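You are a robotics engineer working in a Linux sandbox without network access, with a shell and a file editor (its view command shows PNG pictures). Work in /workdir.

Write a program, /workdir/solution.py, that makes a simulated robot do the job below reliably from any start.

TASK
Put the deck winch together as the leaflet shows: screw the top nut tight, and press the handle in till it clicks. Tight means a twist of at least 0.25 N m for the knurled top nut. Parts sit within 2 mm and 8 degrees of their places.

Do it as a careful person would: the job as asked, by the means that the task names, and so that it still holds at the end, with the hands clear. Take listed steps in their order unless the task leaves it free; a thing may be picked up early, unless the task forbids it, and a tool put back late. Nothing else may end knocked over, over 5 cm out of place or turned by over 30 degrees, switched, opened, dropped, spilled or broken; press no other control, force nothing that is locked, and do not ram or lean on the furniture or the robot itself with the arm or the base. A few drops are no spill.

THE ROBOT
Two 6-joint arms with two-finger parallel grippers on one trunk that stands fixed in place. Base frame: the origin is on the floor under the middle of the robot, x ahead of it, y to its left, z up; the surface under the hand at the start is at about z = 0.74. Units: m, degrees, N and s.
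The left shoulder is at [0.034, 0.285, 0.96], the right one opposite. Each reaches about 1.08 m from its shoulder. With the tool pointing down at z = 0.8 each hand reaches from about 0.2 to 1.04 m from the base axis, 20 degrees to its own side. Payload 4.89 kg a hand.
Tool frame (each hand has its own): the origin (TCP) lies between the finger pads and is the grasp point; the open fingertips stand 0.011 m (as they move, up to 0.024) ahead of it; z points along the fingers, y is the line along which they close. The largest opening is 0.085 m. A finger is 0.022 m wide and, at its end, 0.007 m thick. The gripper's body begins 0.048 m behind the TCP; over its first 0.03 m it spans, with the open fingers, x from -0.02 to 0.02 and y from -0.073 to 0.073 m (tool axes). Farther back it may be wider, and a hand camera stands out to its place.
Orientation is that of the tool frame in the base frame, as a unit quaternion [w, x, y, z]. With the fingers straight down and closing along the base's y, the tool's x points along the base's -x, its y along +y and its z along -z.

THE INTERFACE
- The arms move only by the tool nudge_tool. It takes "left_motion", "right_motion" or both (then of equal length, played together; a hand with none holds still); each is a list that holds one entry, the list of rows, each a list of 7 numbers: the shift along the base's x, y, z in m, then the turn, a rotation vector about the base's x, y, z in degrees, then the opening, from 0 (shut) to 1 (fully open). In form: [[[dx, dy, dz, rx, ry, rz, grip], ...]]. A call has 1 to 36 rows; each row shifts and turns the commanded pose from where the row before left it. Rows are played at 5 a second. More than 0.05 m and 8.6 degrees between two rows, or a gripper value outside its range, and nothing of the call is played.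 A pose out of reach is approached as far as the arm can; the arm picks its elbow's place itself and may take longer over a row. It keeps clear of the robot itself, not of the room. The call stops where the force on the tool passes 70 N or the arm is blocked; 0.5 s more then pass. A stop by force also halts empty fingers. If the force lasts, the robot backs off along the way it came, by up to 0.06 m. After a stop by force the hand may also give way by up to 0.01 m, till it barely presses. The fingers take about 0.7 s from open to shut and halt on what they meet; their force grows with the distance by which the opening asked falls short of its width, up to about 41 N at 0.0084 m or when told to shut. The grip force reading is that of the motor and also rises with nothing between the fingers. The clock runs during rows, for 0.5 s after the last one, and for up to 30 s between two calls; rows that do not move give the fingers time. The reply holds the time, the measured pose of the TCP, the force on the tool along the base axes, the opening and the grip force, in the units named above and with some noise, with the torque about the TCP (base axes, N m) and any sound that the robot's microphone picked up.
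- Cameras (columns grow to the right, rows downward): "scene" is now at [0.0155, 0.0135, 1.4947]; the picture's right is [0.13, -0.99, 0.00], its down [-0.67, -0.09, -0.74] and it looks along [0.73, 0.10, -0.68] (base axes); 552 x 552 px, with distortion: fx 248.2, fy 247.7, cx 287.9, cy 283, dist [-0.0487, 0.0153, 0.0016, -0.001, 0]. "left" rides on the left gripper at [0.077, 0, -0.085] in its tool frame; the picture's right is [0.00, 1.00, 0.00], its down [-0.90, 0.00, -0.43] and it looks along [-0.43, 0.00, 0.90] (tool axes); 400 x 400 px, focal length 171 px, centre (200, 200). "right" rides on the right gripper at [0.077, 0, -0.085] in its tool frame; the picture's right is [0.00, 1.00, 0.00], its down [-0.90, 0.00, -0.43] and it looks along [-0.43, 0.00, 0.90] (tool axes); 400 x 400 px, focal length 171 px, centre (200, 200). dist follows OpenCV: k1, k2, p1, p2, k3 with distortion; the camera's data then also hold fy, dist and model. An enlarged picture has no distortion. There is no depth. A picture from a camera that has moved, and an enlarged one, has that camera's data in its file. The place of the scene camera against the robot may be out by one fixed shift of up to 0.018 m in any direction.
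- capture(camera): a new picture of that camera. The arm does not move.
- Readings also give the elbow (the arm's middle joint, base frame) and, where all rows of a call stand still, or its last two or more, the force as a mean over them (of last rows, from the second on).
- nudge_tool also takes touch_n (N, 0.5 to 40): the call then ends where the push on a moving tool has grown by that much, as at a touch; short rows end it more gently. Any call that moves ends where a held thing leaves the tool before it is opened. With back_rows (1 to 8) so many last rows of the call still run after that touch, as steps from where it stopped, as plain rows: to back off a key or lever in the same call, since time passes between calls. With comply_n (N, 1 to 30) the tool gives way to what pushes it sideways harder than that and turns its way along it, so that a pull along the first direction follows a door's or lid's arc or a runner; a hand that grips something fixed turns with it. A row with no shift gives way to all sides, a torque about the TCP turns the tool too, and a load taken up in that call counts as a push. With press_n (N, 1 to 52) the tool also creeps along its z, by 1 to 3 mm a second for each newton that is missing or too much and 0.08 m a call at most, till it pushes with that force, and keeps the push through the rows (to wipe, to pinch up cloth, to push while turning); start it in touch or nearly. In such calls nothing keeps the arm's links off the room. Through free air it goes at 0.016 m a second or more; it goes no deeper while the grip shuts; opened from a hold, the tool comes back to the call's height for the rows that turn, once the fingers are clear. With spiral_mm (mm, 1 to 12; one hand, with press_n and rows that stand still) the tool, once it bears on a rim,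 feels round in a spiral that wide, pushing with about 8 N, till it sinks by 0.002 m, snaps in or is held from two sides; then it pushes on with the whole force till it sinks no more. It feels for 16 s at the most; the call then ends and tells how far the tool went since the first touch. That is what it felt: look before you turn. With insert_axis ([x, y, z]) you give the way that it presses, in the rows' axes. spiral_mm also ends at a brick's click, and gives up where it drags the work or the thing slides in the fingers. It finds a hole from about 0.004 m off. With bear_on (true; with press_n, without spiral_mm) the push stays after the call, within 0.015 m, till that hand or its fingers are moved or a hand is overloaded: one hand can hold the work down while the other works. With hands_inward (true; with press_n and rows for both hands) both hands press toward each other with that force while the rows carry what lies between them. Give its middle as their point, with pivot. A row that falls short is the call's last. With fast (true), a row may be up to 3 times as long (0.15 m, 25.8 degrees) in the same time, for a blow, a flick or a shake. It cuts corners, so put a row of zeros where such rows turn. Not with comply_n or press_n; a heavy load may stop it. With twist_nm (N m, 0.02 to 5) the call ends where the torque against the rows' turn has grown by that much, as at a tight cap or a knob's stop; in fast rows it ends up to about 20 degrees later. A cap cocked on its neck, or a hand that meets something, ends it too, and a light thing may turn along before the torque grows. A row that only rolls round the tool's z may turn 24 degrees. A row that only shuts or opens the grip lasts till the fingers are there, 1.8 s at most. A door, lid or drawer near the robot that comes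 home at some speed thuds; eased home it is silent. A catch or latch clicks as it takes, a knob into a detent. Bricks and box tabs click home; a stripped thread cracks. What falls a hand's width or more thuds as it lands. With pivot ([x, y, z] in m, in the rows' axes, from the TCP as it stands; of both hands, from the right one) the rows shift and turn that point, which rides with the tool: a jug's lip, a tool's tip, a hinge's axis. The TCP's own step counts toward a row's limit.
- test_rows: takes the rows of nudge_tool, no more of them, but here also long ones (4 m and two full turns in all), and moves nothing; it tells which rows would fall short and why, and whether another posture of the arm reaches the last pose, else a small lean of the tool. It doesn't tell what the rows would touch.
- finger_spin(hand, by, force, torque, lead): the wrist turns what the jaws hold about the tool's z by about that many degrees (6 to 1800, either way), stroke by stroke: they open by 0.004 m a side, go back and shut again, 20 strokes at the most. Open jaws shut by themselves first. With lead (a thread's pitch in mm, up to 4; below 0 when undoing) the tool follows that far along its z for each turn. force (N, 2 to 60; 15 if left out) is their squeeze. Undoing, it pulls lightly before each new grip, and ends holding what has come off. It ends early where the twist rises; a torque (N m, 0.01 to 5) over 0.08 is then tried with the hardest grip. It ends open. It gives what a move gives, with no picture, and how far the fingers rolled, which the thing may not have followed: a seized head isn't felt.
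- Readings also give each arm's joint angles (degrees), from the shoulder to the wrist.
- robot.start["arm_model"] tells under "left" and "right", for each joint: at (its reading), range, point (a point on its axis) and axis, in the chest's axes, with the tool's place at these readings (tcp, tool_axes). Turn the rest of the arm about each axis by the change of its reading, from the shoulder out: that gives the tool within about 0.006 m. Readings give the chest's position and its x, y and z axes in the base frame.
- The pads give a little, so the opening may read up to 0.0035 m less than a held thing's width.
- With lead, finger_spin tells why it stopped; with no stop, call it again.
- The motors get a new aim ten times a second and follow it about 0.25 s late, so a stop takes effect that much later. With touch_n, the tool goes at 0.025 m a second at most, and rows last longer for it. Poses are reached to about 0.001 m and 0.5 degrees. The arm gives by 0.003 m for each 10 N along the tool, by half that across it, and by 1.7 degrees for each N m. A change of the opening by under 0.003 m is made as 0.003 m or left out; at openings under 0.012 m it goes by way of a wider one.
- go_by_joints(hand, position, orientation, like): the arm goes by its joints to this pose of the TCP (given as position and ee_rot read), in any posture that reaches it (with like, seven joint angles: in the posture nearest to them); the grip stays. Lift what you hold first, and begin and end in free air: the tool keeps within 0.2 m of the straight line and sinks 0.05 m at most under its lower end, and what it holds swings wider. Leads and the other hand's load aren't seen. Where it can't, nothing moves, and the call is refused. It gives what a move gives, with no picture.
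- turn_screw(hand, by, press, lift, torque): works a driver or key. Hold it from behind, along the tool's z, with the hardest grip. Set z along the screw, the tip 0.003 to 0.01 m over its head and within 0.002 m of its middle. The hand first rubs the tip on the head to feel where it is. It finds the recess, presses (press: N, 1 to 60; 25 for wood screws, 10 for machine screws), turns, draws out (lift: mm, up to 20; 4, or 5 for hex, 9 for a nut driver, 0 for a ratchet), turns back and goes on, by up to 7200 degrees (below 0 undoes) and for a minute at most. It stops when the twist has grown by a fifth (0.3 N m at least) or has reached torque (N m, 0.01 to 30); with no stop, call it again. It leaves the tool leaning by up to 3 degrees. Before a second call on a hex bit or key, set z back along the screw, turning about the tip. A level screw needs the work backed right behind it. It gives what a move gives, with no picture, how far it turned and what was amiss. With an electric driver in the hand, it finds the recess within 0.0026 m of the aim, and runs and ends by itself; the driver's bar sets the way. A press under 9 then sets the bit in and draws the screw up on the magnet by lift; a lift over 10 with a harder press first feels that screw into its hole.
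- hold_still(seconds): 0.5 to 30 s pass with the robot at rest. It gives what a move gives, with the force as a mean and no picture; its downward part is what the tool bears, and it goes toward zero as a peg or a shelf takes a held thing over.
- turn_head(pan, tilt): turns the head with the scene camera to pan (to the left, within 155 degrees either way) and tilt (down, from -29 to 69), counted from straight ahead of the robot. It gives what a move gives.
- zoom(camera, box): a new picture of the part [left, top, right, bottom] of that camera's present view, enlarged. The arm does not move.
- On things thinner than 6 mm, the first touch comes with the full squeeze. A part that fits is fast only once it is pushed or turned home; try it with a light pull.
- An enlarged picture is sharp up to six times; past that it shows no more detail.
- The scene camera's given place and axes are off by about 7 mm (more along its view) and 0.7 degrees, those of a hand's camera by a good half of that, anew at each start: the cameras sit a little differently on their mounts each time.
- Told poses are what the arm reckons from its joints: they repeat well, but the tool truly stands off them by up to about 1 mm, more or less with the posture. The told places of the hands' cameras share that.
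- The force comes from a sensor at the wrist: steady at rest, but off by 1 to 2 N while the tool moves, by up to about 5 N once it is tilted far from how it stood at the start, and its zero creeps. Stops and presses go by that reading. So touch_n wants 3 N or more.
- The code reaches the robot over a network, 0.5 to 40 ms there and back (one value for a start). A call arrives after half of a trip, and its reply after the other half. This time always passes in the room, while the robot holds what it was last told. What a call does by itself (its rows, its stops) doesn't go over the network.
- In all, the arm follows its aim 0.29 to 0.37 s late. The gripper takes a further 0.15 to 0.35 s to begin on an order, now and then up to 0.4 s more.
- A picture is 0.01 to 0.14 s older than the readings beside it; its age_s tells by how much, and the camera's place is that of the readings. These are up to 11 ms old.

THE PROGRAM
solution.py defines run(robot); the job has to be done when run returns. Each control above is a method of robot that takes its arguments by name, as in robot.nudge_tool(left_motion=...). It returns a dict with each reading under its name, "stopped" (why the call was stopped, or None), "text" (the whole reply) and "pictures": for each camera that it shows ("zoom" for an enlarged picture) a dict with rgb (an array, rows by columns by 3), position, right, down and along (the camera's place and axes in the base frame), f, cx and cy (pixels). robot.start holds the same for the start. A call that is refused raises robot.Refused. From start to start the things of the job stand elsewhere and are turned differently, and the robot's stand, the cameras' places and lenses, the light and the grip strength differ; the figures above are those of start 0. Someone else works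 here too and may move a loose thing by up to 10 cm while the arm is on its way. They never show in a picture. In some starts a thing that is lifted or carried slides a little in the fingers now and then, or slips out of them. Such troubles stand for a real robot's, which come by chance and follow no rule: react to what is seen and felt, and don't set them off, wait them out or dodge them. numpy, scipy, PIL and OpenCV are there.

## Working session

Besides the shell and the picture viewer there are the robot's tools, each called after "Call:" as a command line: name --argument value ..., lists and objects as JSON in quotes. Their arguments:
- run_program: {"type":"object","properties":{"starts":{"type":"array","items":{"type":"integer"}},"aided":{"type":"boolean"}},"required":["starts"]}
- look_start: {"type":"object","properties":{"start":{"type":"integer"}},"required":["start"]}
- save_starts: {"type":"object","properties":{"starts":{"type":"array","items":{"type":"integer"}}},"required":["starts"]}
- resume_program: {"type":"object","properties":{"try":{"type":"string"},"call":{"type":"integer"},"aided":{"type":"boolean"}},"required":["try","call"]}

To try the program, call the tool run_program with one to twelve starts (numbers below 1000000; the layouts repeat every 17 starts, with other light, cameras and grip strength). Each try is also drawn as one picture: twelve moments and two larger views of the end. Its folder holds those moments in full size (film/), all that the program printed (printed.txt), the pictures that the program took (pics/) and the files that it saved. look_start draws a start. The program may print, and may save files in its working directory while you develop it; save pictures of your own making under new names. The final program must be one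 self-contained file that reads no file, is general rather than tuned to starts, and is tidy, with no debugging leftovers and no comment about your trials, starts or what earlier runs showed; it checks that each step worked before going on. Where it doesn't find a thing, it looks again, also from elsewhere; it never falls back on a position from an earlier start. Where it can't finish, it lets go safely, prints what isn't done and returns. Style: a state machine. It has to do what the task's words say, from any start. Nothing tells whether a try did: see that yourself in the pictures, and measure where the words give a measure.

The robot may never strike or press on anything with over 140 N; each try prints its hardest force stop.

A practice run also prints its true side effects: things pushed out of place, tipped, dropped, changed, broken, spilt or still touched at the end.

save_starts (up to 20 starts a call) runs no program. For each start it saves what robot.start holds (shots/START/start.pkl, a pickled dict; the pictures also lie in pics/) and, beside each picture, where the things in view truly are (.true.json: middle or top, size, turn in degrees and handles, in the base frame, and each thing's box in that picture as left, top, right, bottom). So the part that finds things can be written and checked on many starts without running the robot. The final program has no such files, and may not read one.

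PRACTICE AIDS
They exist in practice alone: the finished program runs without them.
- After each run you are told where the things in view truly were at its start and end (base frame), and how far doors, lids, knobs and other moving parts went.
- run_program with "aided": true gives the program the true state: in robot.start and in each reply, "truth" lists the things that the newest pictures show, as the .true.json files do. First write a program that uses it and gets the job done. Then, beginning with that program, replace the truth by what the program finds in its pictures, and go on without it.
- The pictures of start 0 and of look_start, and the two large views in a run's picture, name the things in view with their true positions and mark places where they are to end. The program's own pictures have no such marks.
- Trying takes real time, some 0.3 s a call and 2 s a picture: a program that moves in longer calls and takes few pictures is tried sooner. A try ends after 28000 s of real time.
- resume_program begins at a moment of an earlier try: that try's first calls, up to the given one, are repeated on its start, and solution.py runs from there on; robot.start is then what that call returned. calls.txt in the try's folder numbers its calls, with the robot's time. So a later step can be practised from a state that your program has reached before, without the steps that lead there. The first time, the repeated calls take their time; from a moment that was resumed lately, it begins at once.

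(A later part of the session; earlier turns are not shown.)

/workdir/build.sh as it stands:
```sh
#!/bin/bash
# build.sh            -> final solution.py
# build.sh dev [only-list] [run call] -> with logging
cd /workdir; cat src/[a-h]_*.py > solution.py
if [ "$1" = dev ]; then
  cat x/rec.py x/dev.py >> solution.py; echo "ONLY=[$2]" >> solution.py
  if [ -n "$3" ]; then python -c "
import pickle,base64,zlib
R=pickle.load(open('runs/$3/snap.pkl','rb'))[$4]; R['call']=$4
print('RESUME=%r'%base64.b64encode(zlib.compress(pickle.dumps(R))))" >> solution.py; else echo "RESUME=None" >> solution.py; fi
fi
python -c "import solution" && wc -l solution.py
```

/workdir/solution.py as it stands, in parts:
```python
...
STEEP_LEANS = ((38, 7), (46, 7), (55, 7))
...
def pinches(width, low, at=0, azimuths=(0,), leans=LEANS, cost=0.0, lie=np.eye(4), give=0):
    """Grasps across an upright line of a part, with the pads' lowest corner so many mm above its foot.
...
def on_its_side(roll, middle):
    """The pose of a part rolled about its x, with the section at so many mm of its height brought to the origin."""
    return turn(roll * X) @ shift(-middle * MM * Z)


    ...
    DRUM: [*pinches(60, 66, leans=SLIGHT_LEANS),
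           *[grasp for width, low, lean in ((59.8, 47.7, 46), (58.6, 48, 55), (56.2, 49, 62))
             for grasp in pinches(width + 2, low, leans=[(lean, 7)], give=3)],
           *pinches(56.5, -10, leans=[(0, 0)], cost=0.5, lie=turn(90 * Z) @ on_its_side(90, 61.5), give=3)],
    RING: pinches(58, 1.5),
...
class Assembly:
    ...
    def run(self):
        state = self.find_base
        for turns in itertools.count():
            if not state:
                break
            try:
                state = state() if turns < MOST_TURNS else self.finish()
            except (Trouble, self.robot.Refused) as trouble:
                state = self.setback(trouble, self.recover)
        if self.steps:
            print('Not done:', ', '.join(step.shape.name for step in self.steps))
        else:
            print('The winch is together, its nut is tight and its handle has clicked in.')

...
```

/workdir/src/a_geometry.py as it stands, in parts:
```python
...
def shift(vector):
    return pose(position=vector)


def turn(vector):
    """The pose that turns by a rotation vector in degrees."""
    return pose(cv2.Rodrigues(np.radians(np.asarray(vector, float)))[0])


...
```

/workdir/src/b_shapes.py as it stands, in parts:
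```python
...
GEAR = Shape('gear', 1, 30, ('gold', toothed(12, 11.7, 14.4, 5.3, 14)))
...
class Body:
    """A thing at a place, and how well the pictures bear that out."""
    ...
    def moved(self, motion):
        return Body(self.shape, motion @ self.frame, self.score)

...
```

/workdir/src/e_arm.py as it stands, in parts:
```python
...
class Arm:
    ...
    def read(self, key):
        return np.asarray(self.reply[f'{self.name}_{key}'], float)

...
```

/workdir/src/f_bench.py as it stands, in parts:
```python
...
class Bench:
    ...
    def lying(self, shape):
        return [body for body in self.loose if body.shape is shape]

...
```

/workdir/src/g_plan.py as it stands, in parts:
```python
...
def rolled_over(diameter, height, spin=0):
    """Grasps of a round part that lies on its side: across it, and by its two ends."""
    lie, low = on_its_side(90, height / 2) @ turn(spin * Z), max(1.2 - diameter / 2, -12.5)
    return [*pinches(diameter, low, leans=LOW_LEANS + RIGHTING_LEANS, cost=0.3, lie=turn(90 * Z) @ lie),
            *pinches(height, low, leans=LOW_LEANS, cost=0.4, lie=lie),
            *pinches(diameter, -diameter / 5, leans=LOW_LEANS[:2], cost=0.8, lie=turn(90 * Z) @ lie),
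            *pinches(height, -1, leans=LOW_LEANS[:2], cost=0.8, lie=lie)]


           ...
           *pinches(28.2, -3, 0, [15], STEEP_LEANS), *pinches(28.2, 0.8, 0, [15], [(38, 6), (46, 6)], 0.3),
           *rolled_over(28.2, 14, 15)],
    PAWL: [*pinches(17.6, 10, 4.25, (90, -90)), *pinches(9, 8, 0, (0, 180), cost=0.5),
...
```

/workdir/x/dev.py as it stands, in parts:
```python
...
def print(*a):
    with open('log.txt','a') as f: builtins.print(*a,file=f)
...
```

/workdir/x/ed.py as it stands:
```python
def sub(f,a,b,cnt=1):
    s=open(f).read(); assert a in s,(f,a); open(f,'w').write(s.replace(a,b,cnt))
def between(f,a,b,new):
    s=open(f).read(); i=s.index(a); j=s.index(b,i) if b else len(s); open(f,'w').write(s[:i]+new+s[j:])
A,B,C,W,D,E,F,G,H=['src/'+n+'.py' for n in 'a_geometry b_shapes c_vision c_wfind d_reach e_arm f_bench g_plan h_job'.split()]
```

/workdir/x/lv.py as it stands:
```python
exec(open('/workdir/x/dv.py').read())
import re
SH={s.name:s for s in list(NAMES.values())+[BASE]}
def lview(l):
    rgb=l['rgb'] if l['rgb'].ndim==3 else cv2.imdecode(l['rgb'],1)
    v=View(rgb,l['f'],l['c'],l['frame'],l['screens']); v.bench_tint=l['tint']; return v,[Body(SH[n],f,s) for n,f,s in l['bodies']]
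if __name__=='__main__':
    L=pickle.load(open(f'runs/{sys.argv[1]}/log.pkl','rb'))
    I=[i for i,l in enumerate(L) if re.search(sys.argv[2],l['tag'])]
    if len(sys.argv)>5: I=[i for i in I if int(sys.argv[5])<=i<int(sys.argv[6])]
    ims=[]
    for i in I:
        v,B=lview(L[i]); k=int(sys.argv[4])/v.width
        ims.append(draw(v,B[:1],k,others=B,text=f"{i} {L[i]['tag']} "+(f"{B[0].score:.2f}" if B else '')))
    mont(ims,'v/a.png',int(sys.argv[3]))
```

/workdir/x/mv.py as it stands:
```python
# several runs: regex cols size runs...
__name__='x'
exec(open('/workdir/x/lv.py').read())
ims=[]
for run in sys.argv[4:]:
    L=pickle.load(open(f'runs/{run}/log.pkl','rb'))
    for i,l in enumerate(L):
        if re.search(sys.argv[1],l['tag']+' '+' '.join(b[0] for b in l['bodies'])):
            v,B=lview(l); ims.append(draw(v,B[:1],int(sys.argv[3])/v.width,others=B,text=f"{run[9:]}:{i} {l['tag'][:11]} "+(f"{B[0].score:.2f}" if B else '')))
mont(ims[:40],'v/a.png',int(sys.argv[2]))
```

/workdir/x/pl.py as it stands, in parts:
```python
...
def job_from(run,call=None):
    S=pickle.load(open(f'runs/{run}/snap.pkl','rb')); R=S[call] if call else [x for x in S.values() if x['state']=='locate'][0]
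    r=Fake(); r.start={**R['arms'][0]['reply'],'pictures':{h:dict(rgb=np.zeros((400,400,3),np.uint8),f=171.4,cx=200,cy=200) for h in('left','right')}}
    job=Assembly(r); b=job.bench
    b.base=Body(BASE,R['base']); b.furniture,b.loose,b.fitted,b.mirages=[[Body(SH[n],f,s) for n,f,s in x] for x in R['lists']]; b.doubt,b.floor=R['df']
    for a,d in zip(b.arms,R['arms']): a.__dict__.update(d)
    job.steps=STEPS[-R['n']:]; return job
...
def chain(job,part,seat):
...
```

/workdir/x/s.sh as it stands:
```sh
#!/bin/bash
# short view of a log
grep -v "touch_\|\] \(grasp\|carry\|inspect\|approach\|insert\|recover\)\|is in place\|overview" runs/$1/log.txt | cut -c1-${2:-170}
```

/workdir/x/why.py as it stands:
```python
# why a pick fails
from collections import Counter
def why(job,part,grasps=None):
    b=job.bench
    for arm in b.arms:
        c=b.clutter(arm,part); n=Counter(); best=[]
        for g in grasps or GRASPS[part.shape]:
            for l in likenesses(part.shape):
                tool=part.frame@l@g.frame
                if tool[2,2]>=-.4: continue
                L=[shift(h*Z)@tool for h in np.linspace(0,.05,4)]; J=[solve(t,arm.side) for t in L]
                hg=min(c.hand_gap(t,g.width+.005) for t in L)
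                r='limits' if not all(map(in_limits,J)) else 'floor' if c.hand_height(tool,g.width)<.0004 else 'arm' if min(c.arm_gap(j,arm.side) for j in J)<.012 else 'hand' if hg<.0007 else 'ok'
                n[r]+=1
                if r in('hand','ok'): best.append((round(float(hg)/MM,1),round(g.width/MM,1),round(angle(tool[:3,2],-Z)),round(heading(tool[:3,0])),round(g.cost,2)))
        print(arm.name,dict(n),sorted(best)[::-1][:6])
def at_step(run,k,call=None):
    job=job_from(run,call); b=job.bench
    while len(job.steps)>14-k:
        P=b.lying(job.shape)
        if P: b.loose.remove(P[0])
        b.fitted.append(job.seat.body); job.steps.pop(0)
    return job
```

Call:
run_program --starts '[40,41,42,43,44]' --aided true

```text
start 40: the program ran to its end; ended at 1858 s after 604 calls; force stops 0; side effects: none; picture: runs/024_start40/film.png
truly, at the start (base frame, m): gear axle middle [0.751, 0.148, 0.754], turned -2.0 degrees; winch gear middle [0.883, 0.43, 0.747], turned -72.0 degrees; roller bearing middle [0.9, -0.07, 0.751], turned 84.0 degrees; gear axle middle [0.65, 0.323, 0.754], turned -140.0 degrees; winch gear middle [0.771, 0.5, 0.747], turned 1.0 degrees; winch pawl middle [0.76, -0.345, 0.75], turned -99.0 degrees; roller bearing middle [0.681, 0.053, 0.751], turned -16.0 degrees; thrust washer middle [0.881, 0.321, 0.763], turned -94.0 degrees; bearing spacer middle [0.993, 0.07, 0.746], turned -36.0 degrees; winch drum middle [0.747, -0.211, 0.784], turned 56.0 degrees; top ring middle [0.872, 0.229, 0.765], turned -94.0 degrees; knurled top nut middle [0.71, -0.01, 0.746], turned 176.0 degrees; winch handle middle [0.88, -0.291, 0.797], turned -93.0 degrees
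truly, at the end (base frame, m): winch gear middle [0.841, 0.018, 0.781], turned 51.0 degrees; winch pawl middle [0.807, 0.055, 0.774], turned 90.0 degrees; roller bearing middle [0.84, 0.05, 0.84], turned -7.0 degrees; thrust washer middle [0.84, 0.05, 0.792], turned -148.0 degrees; bearing spacer middle [0.84, 0.05, 0.823], turned -4.0 degrees; winch drum middle [0.839, 0.05, 0.809], turned 33.0 degrees; top ring middle [0.84, 0.05, 0.857], turned -143.0 degrees; knurled top nut middle [0.84, 0.05, 0.867], turned 33.0 degrees; winch handle middle [0.84, -0.027, 0.908], turned -90.0 degrees; anchor down button middle [0.58, -0.696, 0.778], slid to -0.0 (shut 0.0, open 0.003)
truly, parts that move: anchor down button slides from 0 (shut) to 3 (open) mm: -0 at the start, -0 to -0 on the way, -0 at the end
left 0

start 41: the program ran to its end; ended at 1122 s after 419 calls; force stops 0; side effects: none; picture: runs/024_start41/film.png
truly, at the start (base frame, m): gear axle middle [0.813, 0.337, 0.754], turned -30.0 degrees; winch gear middle [0.715, 0.279, 0.747], turned -116.0 degrees; winch pawl middle [0.575, -0.137, 0.75], turned -11.0 degrees; roller bearing middle [0.884, -0.051, 0.751], turned 178.0 degrees; gear axle middle [0.574, -0.091, 0.754], turned -74.0 degrees; winch gear middle [0.958, -0.116, 0.747], turned 14.0 degrees; winch pawl middle [0.612, -0.128, 0.75], turned 111.0 degrees; roller bearing middle [0.698, -0.29, 0.751], turned 131.0 degrees; thrust washer middle [0.799, 0.145, 0.763], turned -90.0 degrees; bearing spacer middle [0.617, -0.219, 0.746], turned 176.0 degrees; winch drum middle [0.629, -0.391, 0.784], turned -91.0 degrees; top ring middle [0.796, 0.053, 0.765], turned -90.0 degrees; knurled top nut middle [0.564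, 0.047, 0.746], turned 16.0 degrees; winch handle middle [0.806, -0.404, 0.789], turned -80.0 degrees; leaflet middle [0.941, 0.26, 0.873], turned 90.0 degrees; winch parts board middle [0.751, 0.093, 0.753], turned -90.0 degrees
truly, at the end (base frame, m): gear axle middle [0.74, -0.068, 0.778], turned 82.0 degrees; winch gear middle [0.499, -0.06, 0.754], turned 90.0 degrees; winch pawl middle [0.575, -0.137, 0.75], turned -11.0 degrees; roller bearing middle [0.884, -0.051, 0.751], turned 178.0 degrees; gear axle middle [0.74, -0.132, 0.778], turned -23.0 degrees; winch gear middle [0.958, -0.116, 0.747], turned 14.0 degrees; winch pawl middle [0.612, -0.128, 0.75], turned 111.0 degrees; roller bearing middle [0.698, -0.29, 0.751], turned 131.0 degrees; thrust washer middle [0.799, 0.145, 0.763], turned -90.0 degrees; bearing spacer middle [0.617, -0.219, 0.746], turned 176.0 degrees; winch drum middle [0.629, -0.391, 0.784], turned -91.0 degrees; top ring middle [0.796, 0.053, 0.765], turned -90.0 degrees; knurled top nut middle [0.564, 0.047, 0.746], turned 16.0 degrees; winch handle middle [0.806, -0.404, 0.789], turned -80.0 degrees
left 12

start 42: the program ran to its end; ended at 1039 s after 385 calls; force stops 0; side effects: none; picture: runs/024_start42/film.png
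truly, at the start (base frame, m): gear axle middle [0.883, 0.084, 0.754], turned -136.0 degrees; winch gear middle [0.446, 0.303, 0.747], turned 56.0 degrees; winch pawl middle [0.653, 0.44, 0.75], turned -121.0 degrees; roller bearing middle [0.558, 0.016, 0.751], turned 119.0 degrees; gear axle middle [0.58, 0.094, 0.754], turned 146.0 degrees; winch gear middle [0.478, 0.178, 0.747], turned -123.0 degrees; winch pawl middle [0.85, 0.131, 0.75], turned -150.0 degrees; roller bearing middle [0.595, -0.141, 0.751], turned -170.0 degrees; thrust washer middle [0.752, 0.312, 0.763], turned -92.0 degrees; bearing spacer middle [0.699, -0.082, 0.746], turned 120.0 degrees; winch drum middle [0.632, -0.292, 0.784], turned -111.0 degrees; top ring middle [0.745, 0.221, 0.765], turned -92.0 degrees; knurled top nut middle [0.821, 0.059, 0.746], turned 83.0 degrees; winch handle middle [0.765, -0.411, 0.798], turned -91.0 degrees; winch parts board middle [0.702, 0.262, 0.753], turned -92.0 degrees
truly, at the end (base frame, m): gear axle middle [0.69, 0.082, 0.778], turned 147.0 degrees; winch gear middle [0.5, -0.08, 0.754], turned -154.0 degrees; winch pawl middle [0.653, 0.44, 0.75], turned -121.0 degrees; roller bearing middle [0.558, 0.016, 0.751], turned 119.0 degrees; gear axle middle [0.69, 0.018, 0.778], turned -170.0 degrees; winch gear middle [0.478, 0.178, 0.747], turned -123.0 degrees; winch pawl middle [0.85, 0.131, 0.75], turned -150.0 degrees; roller bearing middle [0.595, -0.141, 0.751], turned -170.0 degrees; thrust washer middle [0.752, 0.312, 0.763], turned -92.0 degrees; bearing spacer middle [0.699, -0.082, 0.746], turned 120.0 degrees; winch drum middle [0.632, -0.292, 0.784], turned -111.0 degrees; top ring middle [0.745, 0.221, 0.765], turned -92.0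 degrees; knurled top nut middle [0.821, 0.059, 0.746], turned 83.0 degrees; winch handle middle [0.765, -0.411, 0.798], turned -91.0 degrees; anchor down button middle [0.43, -0.696, 0.778], slid to -0.0 (shut 0.0, open 0.003)
truly, parts that move: anchor down button slides from 0 (shut) to 3 (open) mm: -0 at the start, -0 to -0 on the way, -0 at the end
left 12

start 43: the program ran to its end; ended at 2008 s after 665 calls; force stops 0; side effects: none; picture: runs/024_start43/film.png
truly, at the start (base frame, m): gear axle middle [0.529, 0.197, 0.754], turned -149.0 degrees; winch gear middle [0.72, 0.385, 0.747], turned 160.0 degrees; winch pawl middle [0.938, -0.038, 0.75], turned -110.0 degrees; roller bearing middle [1.004, -0.061, 0.751], turned 79.0 degrees; winch gear middle [0.804, 0.374, 0.747], turned 67.0 degrees; winch pawl middle [0.642, 0.054, 0.75], turned -148.0 degrees; roller bearing middle [0.686, -0.209, 0.751], turned -90.0 degrees; thrust washer middle [0.828, 0.262, 0.763], turned -89.0 degrees; bearing spacer middle [0.736, -0.152, 0.746], turned -173.0 degrees; winch drum middle [0.733, -0.459, 0.784], turned -97.0 degrees; top ring middle [0.827, 0.17, 0.765], turned -89.0 degrees; knurled top nut middle [0.65, 0.101, 0.746], turned -84.0 degrees; winch handle middle [0.857, -0.329, 0.797], turned -86.0 degrees; winch parts board middle [0.781, 0.208, 0.753], turned -89.0 degrees
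truly, at the end (base frame, m): winch gear middle [0.79, -0.082, 0.781], turned -129.0 degrees; winch pawl middle [0.823, -0.054, 0.774], turned -91.0 degrees; roller bearing middle [0.79, -0.05, 0.806], turned 89.0 degrees; winch pawl middle [0.757, -0.045, 0.774], turned 90.0 degrees; roller bearing middle [0.79, -0.05, 0.84], turned -86.0 degrees; thrust washer middle [0.79, -0.05, 0.792], turned -91.0 degrees; bearing spacer middle [0.79, -0.05, 0.823], turned 147.0 degrees; winch drum middle [0.79, -0.05, 0.809], turned -61.0 degrees; top ring middle [0.79, -0.05, 0.857], turned 178.0 degrees; knurled top nut middle [0.79, -0.05, 0.867], turned 84.0 degrees; winch handle middle [0.79, -0.127, 0.908], turned -90.0 degrees
truly, parts that move: anchor down button slides from 0 (shut) to 3 (open) mm: -0 at the start, -0 to -0 on the way, -0 at the end
left 0

start 44: the program ran to its end; ended at 1187 s after 444 calls; force stops 0; side effects: none; picture: runs/024_start44/film.png
truly, at the start (base frame, m): gear axle middle [0.679, 0.006, 0.754], turned -124.0 degrees; winch gear middle [0.556, 0.154, 0.747], turned -17.0 degrees; roller bearing middle [0.787, -0.173, 0.751], turned -152.0 degrees; winch gear middle [0.693, 0.409, 0.747], turned 114.0 degrees; roller bearing middle [0.933, -0.137, 0.751], turned 13.0 degrees; thrust washer middle [0.851, 0.241, 0.763], turned -98.0 degrees; bearing spacer middle [0.691, -0.109, 0.746], turned 104.0 degrees; winch drum middle [0.571, -0.309, 0.784], turned 92.0 degrees; top ring middle [0.835, 0.151, 0.765], turned -98.0 degrees; knurled top nut middle [0.721, -0.101, 0.76], turned -128.0 degrees; winch handle middle [0.62, -0.127, 0.755], turned 73.0 degrees
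truly, at the end (base frame, m): gear axle middle [0.79, -0.082, 0.778], turned -63.0 degrees; winch gear middle [0.621, 0.059, 0.754], turned 0.0 degrees; roller bearing middle [0.787, -0.173, 0.751], turned -152.0 degrees; winch gear middle [0.693, 0.409, 0.747], turned 114.0 degrees; roller bearing middle [0.933, -0.137, 0.751], turned 13.0 degrees; thrust washer middle [0.851, 0.241, 0.763], turned -98.0 degrees; bearing spacer middle [0.691, -0.109, 0.746], turned 104.0 degrees; winch drum middle [0.571, -0.309, 0.784], turned 92.0 degrees; top ring middle [0.835, 0.151, 0.765], turned -98.0 degrees; knurled top nut middle [0.721, -0.101, 0.76], turned -128.0 degrees; winch handle middle [0.62, -0.127, 0.755], turned 73.0 degrees
truly, parts that move: anchor down button slides from 0 (shut) to 3 (open) mm: -0 at the start, -0 to -0 on the way, -0 at the end
left 12
```

```bash
cd /workdir; for s in 41 42 44; do x/s.sh 024_start$s 150 | grep -A12 "CHAOS lay gear$"; done; python x/mv.py "search#2[0-9][0-9] gear|locate#1[3-7]" 8 160 024_start41 024_start44
```

```text
   CHAOS lay gear
   plan right pick lean 38 put lean 52 w 28.2 cost 1.13 0.07 0.02 goal 1.2 gear 0.00 [500. -60. 754.] yaw -60 tilt 90
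[179 t474 r527 c57] set_down gear
[183 t481 r538 c57] locate gear
   study gear 0.90 [497.8 -55.6 754.4] yaw -60 tilt 90 err [-0.2 -0.6  0.4] tt 90
   plan left pick lean 12 put lean 12 w 14.0 cost 0.65 0.08 0.02 goal 0.0 
[195 t518 r585 c61] set_down gear
[199 t527 r599 c61] locate gear
   study gear 0.79 [499.4 -60.3 754.4] yaw -30 tilt 90 err [-0.6 -0.3  0.4] tt 90
   plan left pick lean 42 put lean 42 w 14.0 cost 0.65 0.03 0.02 goal 0.0 
[210 t555 r639 c65] set_down gear
[214 t564 r654 c65] locate gear
   study gear 0.83 [499.9 -60.5 754.4] yaw -29 tilt 90 err [-0.1 -0.5  0.4] tt 90
   CHAOS lay gear
   plan right pick lean 38 put lean 52 w 28.2 cost 1.13 0.02 0.11 goal 1.1 gear 0.00 [500. -80. 754.] yaw -90 tilt 90
[144 t356 r405 c41] set_down gear
[148 t364 r416 c41] locate gear
   study gear 0.68 [500.3 -82.5 754.4] yaw -90 tilt 90 err [0.3 0.5 0.4] tt 90
   plan left pick lean 12 put lean 12 w 14.0 cost 0.65 0.16 0.02 goal 0.0 
[160 t404 r467 c49] set_down gear
[164 t413 r481 c49] locate gear
   study gear 0.70 [499.7 -80.2 754.4] yaw -30 tilt 90 err [-0.3 -0.2  0.4] tt 90
   plan left pick lean 42 put lean 42 w 14.0 cost 0.65 0.03 0.03 goal 0.0 
[175 t441 r516 c53] set_down gear
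[179 t449 r529 c53] locate gear
   study gear 0.66 [500.4 -80.6 754.4] yaw 149 tilt 90 err [ 0.4 -0.6  0.4] tt 90
   CHAOS lay gear
   plan left pick lean 55 put lean 35 w 28.2 cost 1.08 0.04 0.40 goal 1.9 gear 0.00 [620.  60. 754.] yaw -90 tilt 90
[207 t556 r622 c66] set_down gear
[211 t564 r632 c66] locate gear
   study gear 0.79 [621.3  57.  754.4] yaw 90 tilt 90 err [0.3 1.  0.4] tt 90
   plan left pick lean 12 put lean 12 w 14.0 cost 0.65 0.20 0.03 goal 0.0 
[222 t594 r676 c70] set_down gear
[226 t603 r692 c70] locate gear
   study gear 0.69 [620.2  60.4 754.4] yaw 150 tilt 90 err [-0.8  0.4  0.4] tt 90
   plan left pick lean 42 put lean 42 w 14.0 cost 0.65 0.05 0.04 goal 0.0 
[237 t631 r732 c75] set_down gear
[241 t640 r747 c75] locate gear
   study gear 0.68 [620.2  59.7 754.4] yaw 149 tilt 90 err [-0.8  0.7  0.4] tt 90
```

View /workdir/v/a.png

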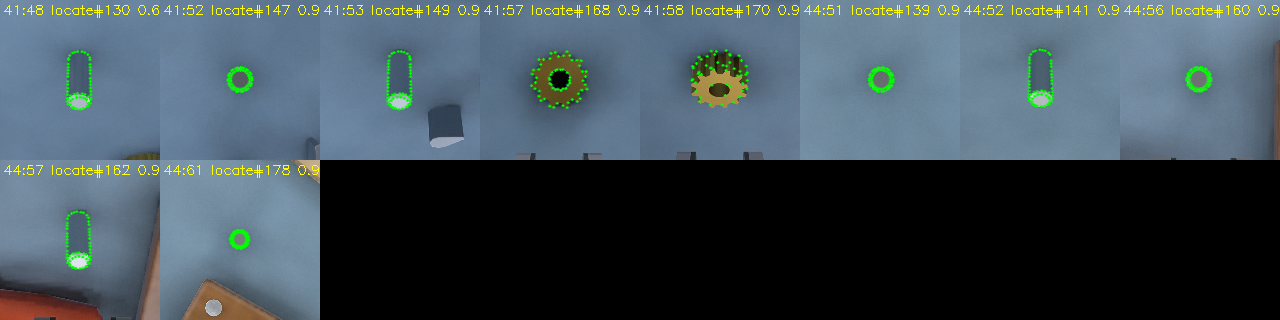

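```bash
cd /workdir && python - <<'E'
exec(open('x/ed.py').read())
sub(G,"max(1.2 - diameter / 2, -12.5)","max(1.2 - diameter / 2, -10.5)")
sub(G,"*rolled_over(28.2, 14, 15)],","*rolled_over(28.2, 14), *rolled_over(28.2, 14, 15)],")
E
cat > /tmp/t.py <<'E'
exec(open('/workdir/x/pl.py').read()); exec(open('/workdir/x/why.py').read())
job=job_from('024_start41',199); p=job.bench.lying(GEAR)[0]; job.bench.loose.remove(p)
for spin in 0,4,7.5,11:
    q=Body(GEAR,turn(-60*Z)@turn(90*X)@turn(spin*Z)); q=q.moved(shift(np.r_[.5,-.06,.754]-q.middle)); print(spin,chain(job,q,job.seat))
E
python /tmp/t.py; for s in 40 43; do echo == $s; grep "CHAOS\|Setback\|plan.*goal [1-9]\|by=" runs/024_start$s/log.txt | sed 's/ 0.00 \[.*//' | cut -c1-130; done; for s in 41 42 44; do echo == $s; sed '/CHAOS lay gear$/q' runs/024_start$s/log.txt | grep "CHAOS\|Setback"; done
```

```text
0 right pick 35 put 55 w 28.2 cost 1.08 0.02 0.62 goal 0.0 0s SEAT
4 right pick 35 put 55 w 28.2 cost 1.08 0.03 0.62 goal 0.0 0s SEAT
7.5 right pick 36 put 55 w 28.2 cost 1.08 0.05 0.62 goal 0.0 0s SEAT
11 right pick 35 put 55 w 28.2 cost 1.08 0.02 0.65 goal 0.0 0s SEAT
== 40
   CHAOS gear axle [737. 142. 819.]
Setback: thrown.
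   plan left pick lean 35 put lean 55 w 10.0 cost 1.08 0.39 0.06 goal 1.7 gear axle
   CHAOS lay gear
   plan left pick lean 38 put lean 52 w 28.2 cost 1.13 0.01 0.24 goal 1.9 gear
   plan left pick lean 10 put lean 10 w 17.6 cost 0.17 0.99 0.04 goal 2.3 pawl
Setback: the pawl does not show in its seat.
Setback: the pawl does not show in its seat.
   CHAOS lay bearing spacer
   plan left pick lean 38 put lean 52 w 34.0 cost 0.87 0.10 0.24 goal 1.2 bearing spacer
   CHAOS lay drum
   plan left pick lean 46 put lean 65 w 61.8 cost 1.00 0.04 0.23 goal 1.6 drum
Setback: the left arm was stopped on its way: the arm fell short.
Setback: the left arm was stopped on its way: the arm fell short.
   plan left pick lean 66 put lean 46 w 61.8 cost 1.00 0.18 0.43 goal 1.0 drum
   CHAOS flip
   CHAOS lay top nut
   plan left pick lean 46 put lean 44 w 39.5 cost 1.10 0.24 0.25 goal 1.5 top nut
   plan right pick lean 35 put lean 55 w 39.5 cost 1.15 0.02 0.30 goal 1.3 top nut
   499 by=720 force=20 torque=0.42 lead=2 [-0.21 -0.11 -0.71  0.42 -0.29 -0.08] F [0.  0.2 0.9] M [-0.05  0.   -0.02] w 59.2 0.1 [
   500 by=720 force=20 torque=0.42 lead=2 [ 0.09 -0.61 -0.81  0.61 -0.66  0.15] F [-0.1  0.7  0.3] M [-0.12 -0.02  0.  ] w 59.2 0.
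   501 by=720 force=20 torque=0.42 lead=2 [ 0.39 -0.61 -1.21  1.29 -0.75 -0.08] F [ 0.1  1.2 -0.1] M [-0.18  0.02  0.  ] w 58.0 0.
Setback: the nut did not come tight.
   plan right pick lean 30 put lean 60 w 39.5 cost 0.80 0.59 0.47 goal 3.7 top nut
   plan right pick lean 52 put lean 38 w 39.5 cost 0.87 0.47 0.11 goal 1.3 top nut
   554 by=720 force=20 torque=0.42 lead=2 [-0.91  0.48  2.69  0.68 -0.17 -0.14] F [ 0.2  1.  -0.2] M [-0.14  0.04 -0.01] w 58.3 0.
   555 by=720 force=20 torque=0.42 lead=2 [-0.71  0.08  0.39  1.11 -0.51 32.46] F [0.3 1.  0.2] M [-0.14  0.05 -0.02] w 59.2 0.1 [
== 43
   CHAOS lay gear
   plan left pick lean 38 put lean 52 w 28.2 cost 1.13 0.17 0.56 goal 1.6 gear
Setback: the gear does not show in its seat.
   CHAOS lay pawl
   plan right pick lean 32 put lean 58 w 17.2 cost 1.80 0.37 0.64 goal 1.0 pawl
Setback: the fingers did not close on the pawl.
   plan left pick lean 38 put lean 38 w 17.6 cost 0.80 0.18 0.42 goal 2.0 pawl
   CHAOS pawl [715.  -1. 801.]
Setback: thrown.
   plan right pick lean 58 put lean 32 w 17.2 cost 1.80 0.38 0.04 goal 1.9 pawl
Setback: the thrust washer slipped out of the hand.
   CHAOS lay roller bearing
   plan right pick lean 38 put lean 52 w 36.0 cost 0.87 0.04 0.18 goal 1.1 roller bearing
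   CHAOS lay bearing spacer
   plan right pick lean 46 put lean 44 w 34.0 cost 1.00 0.37 0.07 goal 1.4 bearing spacer
   CHAOS flip
   CHAOS lay top nut
   plan left pick lean 30 put lean 60 w 39.5 cost 0.80 0.04 0.31 goal 1.5 top nut
   plan left pick lean 35 put lean 55 w 39.5 cost 1.15 0.36 0.31 goal 1.3 top nut
   565 by=720 force=20 torque=0.42 lead=2 [-0.79  0.33 -0.58 -0.14 -0.08 -0.32] F [0.8 0.  0.2] M [ 0.    0.14 -0.02] w 59.5 0.0 [
   566 by=720 force=20 torque=0.42 lead=2 [-0.49  0.53 -1.68 -0.37 -0.49 -0.79] F [ 0.4  0.  -0.5] M [0.   0.07 0.  ] w 59.2 0.1 [
   567 by=720 force=20 torque=0.42 lead=2 [-0.59  0.43 -1.98 -0.63 -1.02 -0.9 ] F [ 0.9 -0.8 -0.2] M [ 0.1   0.15 -0.01] w 57.9 0.
Setback: the nut did not come tight.
   plan left pick lean 38 put lean 52 w 39.5 cost 0.97 0.60 0.31 goal 3.3 top nut
   plan right pick lean 60 put lean 30 w 39.5 cost 0.70 0.34 0.04 goal 1.3 top nut
   618 by=720 force=20 torque=0.42 lead=2 [ 0.34  0.13  2.68 -0.52 -0.43  0.31] F [ 0.3  0.8 -0.3] M [-0.11  0.03 -0.04] w 60.0 0.
   619 by=720 force=20 torque=0.42 lead=2 [-0.26  0.13  0.98 -0.71  0.03 21.74] F [-0.3  1.  -0.1] M [-0.13 -0.05 -0.04] w 60.0 0.
== 41
   CHAOS lay gear axle
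   CHAOS lay gear
== 42
   CHAOS lay gear
== 44
   CHAOS lay gear axle
Setback: the gear axle has moved.
   CHAOS gear axle [722.  -1. 800.]
Setback: thrown.
   CHAOS lay gear
```

```bash
cd /workdir; grep -B7 -A4 "does not show" runs/024_start40/log.txt | cut -c1-170 | grep -v "\] \(grasp\|carry\|inspect\|insert\)"; echo; grep -B3 -A1 "fell short" runs/024_start40/log.txt | cut -c1-170; echo;  grep -B2 -A3 "does not show" runs/024_start43/log.txt | cut -c1-170; grep -B6 -A5 "did not close" runs/024_start43/log.txt | cut -c1-170
```

```text
   load True 0.95 [234.73 109.93  56.76  -0.17  -1.52   0.11] nominal err [113.6 390.4  56.8] tt 0
   247 touch_=4 [ 0.45 -0.43 10.97  0.   -0.    0.2 ] F [0.1 0.2 0.1] M [-0.03  0.01  0.01] w 17.7 40.9 
   248 touch_=4 [ 0.05 -0.33  4.27  0.12 -0.    0.2 ] F [-1.2  0.6  0.1] M [-0.02  0.01  0.  ] w 17.7 40.8 
   249 touch_=4 [-0.15 -0.23  0.27  0.   -0.    0.2 ] F [0.2 0.4 1. ] M [-0.04  0.03  0.01] w 17.7 40.8 ['stopped in row 9 (left hand): TOUCH']
   sits False 0.00 [0. 0. 0. 0. 0. 0.] err [113.2 390.8  24. ] tt 0
Setback: the pawl does not show in its seat.
[252 t646 r758 c75] locate pawl
   study pawl 0.95 [873.4  45.2 774. ] yaw -90 tilt 0 err [ 0.4 -0.8  0. ] tt 0
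The pawl is in place.
[256 t658 r771 c76] locate pawl
--
   load True 0.87 [ 0.07 -0.12  0.05 -0.79 -0.16 -1.05] nominal err [ 0.7 -0.8 -0.6] tt 0
   271 touch_=4 [-0.54  0.29 11.23  0.12 -0.03 -0.15] F [-0.4  0.   0.6] M [ 0.   -0.02  0.01] w 17.7 40.9 
   272 touch_=4 [-0.44  0.09  4.73  0.12 -0.03 -0.15] F [-0.2 -0.4  0.3] M [ 0.01 -0.09  0.02] w 17.7 41.0 
   273 touch_=4 [-0.14  0.09 -0.27  0.12 -0.03 -0.15] F [-0.7 -0.3  1.6] M [ 0.03 -0.11  0.04] w 17.7 40.9 ['stopped in row 9 (right hand): TOUCH']
   sits False 0.95 [0.   0.   2.01 0.19 0.97 0.1 ] err [ 0.2 -0.8  0. ] tt 0
Setback: the pawl does not show in its seat.
[276 t712 r841 c78] locate pawl
   study pawl 0.89 [806.8  54.4 774. ] yaw 91 tilt 0 err [-0.2 -0.6  0. ] tt 0
The pawl is in place.
[280 t721 r852 c79] locate thrust washer

   386 touch_=6 [ 0.71  0.01 -0.74 -0.16 -0.3   0.01] F [-1.2  2.7  2.1] M [-0.16  0.03 -0.2 ] w 78.3 0.0 
[388 t1016 r1243 c91] carry drum
   389 SHORT [21. 72. 29. 38. 98. -4.] [ 2.22 -1.33  6.66 -0.3  -0.94 -0.15] F [ 3.2 -6.5 11. ] M [ 0.07 -0.23 -0.25] w 57.1 38.9 
Setback: the left arm was stopped on its way: the arm fell short.
[389 t1022 r1254 c92] recover drum
[389 t1022 r1254 c92] put_aside drum
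   390 SHORT [ 24.  51.  64.  72. 105. 164.] [-2.71  1.   -6.78 -0.74 -1.04 -0.33] F [-0.2 -0.7 -6.6] M [ 0.24  0.14 -0.05] w 57.1 38.5 
Setback: the left arm was stopped on its way: the arm fell short.
[390 t1029 r1267 c92] recover drum

[218 t560 r664 c62] inspect gear
   sits False 0.65 [ 0.   -0.    2.66  1.49  2.85 30.09] err [0.2 1.3 0. ] tt 0
Setback: the gear does not show in its seat.
[219 t560 r665 c62] locate gear
   study gear 0.80 [790.5 -18.2 781. ] yaw 1 tilt 0 err [0.5 0.8 0. ] tt 0
The gear is in place.
   study pawl 0.87 [937.9 -38.3 750. ] yaw -109 tilt 0 err [-0.1 -0.3  0. ] tt 0
   CHAOS lay pawl
[247 t638 r762 c67] approach pawl
   plan right pick lean 32 put lean 58 w 17.2 cost 1.80 0.37 0.64 goal 1.0 pawl 0.00 [620.  -40.  743.6] yaw -120 tilt 90
[250 t644 r769 c67] grasp pawl
   251 touch_=6 [-0.38 -0.09 -0.32  0.06  0.07  0.27] F [ 0.  -0.7 -0.4] M [-0.01  0.05  0.03] w 33.6 0.1 
Setback: the fingers did not close on the pawl.
[253 t652 r777 c67] recover pawl
[254 t654 r779 c67] locate pawl
   study pawl 0.73 [968.5 -45.9 750. ] yaw 45 tilt 0 err [0.5 0.1 0. ] tt 0
[259 t669 r800 c72] approach pawl
   plan left pick lean 38 put lean 38 w 17.6 cost 0.80 0.18 0.42 goal 2.0 pawl 0.00 [617. -37. 750.] yaw 135 tilt 0
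```

```bash
cd /workdir; sed -n '/^\[390 /,/drum is in place/p' runs/024_start40/log.txt | cut -c1-170 | grep -v "\] \(grasp\|carry\|inspect\|insert\)" | head -24
```

```text
[390 t1029 r1267 c92] recover drum
[390 t1029 r1267 c92] put_aside drum
[391 t1032 r1271 c92] set_down drum
   392 touch_=4 [0.19 0.3  5.81 0.08 0.18 0.06] F [-0.3 -0.3 -6.6] M [ 0.19  0.14 -0.03] w 57.1 38.5 
   393 touch_=4 [-0.11  0.2  -5.69  0.08  0.18  0.06] F [ 0.  -0.5 -6.9] M [ 0.26  0.2  -0.01] w 57.1 38.5 
[395 t1041 r1284 c92] locate drum
   study drum 0.86 [555.5 158.3 784. ] yaw -52 tilt 112 err [ 0.5  0.3 -0. ] tt 112
[400 t1057 r1303 c94] approach drum
   plan left pick lean 66 put lean 46 w 61.8 cost 1.00 0.18 0.43 goal 1.0 drum 0.00 [580. 120. 784.] yaw 0 tilt 0
   405 touch_=6 [ 0.44  0.09  0.7   0.1   0.07 -0.36] F [-0.5 -0.5 -3.9] M [ 0.46  0.31 -0.06] w 78.0 0.0 
[408 t1087 r1341 c94] set_down drum
   409 touch_=4 [-0.8   0.21 11.05 -0.24  0.23  0.15] F [ 0.1 -1.  -6.6] M [ 0.28  0.19 -0.05] w 58.0 41.0 ['stopped in row 6 (left hand): TOUCH']
[411 t1092 r1347 c94] locate drum
   study drum 0.85 [565.2 127.6 784. ] yaw 92 tilt 0 err [ 0.2 -0.4  0. ] tt 0
[415 t1101 r1357 c95] approach drum
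   plan left pick lean 0 put lean 0 w 60.0 cost 0.00 0.01 0.00 goal 0.0 
   419 touch_=6 [ 0.47  0.18  0.9   0.03  0.01 -0.24] F [0.2 0.5 0.2] M [-0.08  0.01 -0.01] w 76.3 0.0 
   load True 0.87 [ 0.33  0.08  0.2  -0.2  -0.03  0.07] nominal err [ 0.2 -0.1 -0.3] tt 0
   424 touch_=4 [  0.05   0.02 111.65   0.01   0.11  -0.47] F [ 0.3  0.5 -3.6] M [-0.08  0.03  0.01] w 58.9 40.5 
   425 touch_=4 [  0.06  -0.18 105.35   0.01   0.11  -0.47] F [ 0.   0.2 -3.8] M [-0.04  0.    0.01] w 58.9 40.3 
   426 touch_=4 [-0.54 -0.19  6.75  0.01  0.11 -0.47] F [-0.1  0.3 -3.8] M [-0.04 -0.02  0.01] w 58.9 40.7 
   427 touch_=4 [-0.34 -0.29 -0.35  0.01  0.11 -0.47] F [ 0.   0.2 -1.9] M [-0.03 -0.02  0.  ] w 58.9 40.2 ['stopped in row 11 (left hand): TOUCH']
   sits True 0.91 [ 0.    0.   -0.46  0.33 -0.11 -1.77] err [ 0.2 -0.   0. ] tt 0
The drum is in place.
```

```bash
cd /workdir && python - <<'E'
exec(open('x/ed.py').read())
between(G,"           *[grasp for width, low, lean in ((59.8","           *pinches(56.5, -10",'''           *pinches(60, 49, leans=[(62, 7)], give=3), *pinches(60, 48, leans=STEEP_LEANS[1:], cost=0.6, give=3),
''')
sub(G,"*pinches(56.5, -10, leans=[(0, 0)], cost=0.5, lie=turn(90 * Z) @ on_its_side(90, 61.5), give=3)","*pinches(60, -10, leans=[(0, 0)], cost=0.5, lie=turn(90 * Z) @ on_its_side(90, 61.5), give=6)")
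E
cat > x/ok.py <<'E'
# summary of a run's logs: python x/ok.py 025
import sys,glob,re
for d in sorted(glob.glob(f'runs/{sys.argv[1]}_*')):
    try: t=open(d+'/log.txt').read()
    except OSError: t=open(d+'/printed.txt').read()
    S=re.findall(r'Setback: (?:the )?(.*)\.',t)
    print(d[9:],'OK' if 'winch is together' in t else 'FAIL',len(S),'; '.join(s.replace(' out of the hand','').replace('does not show in its seat','unseen')[:50] for s in S[:8]))
E
./build.sh dev; cat src/[a-h]_*.py > keep/v025.py; echo "LIMIT=5400" >> solution.py
```

```text
2039 solution.py
```

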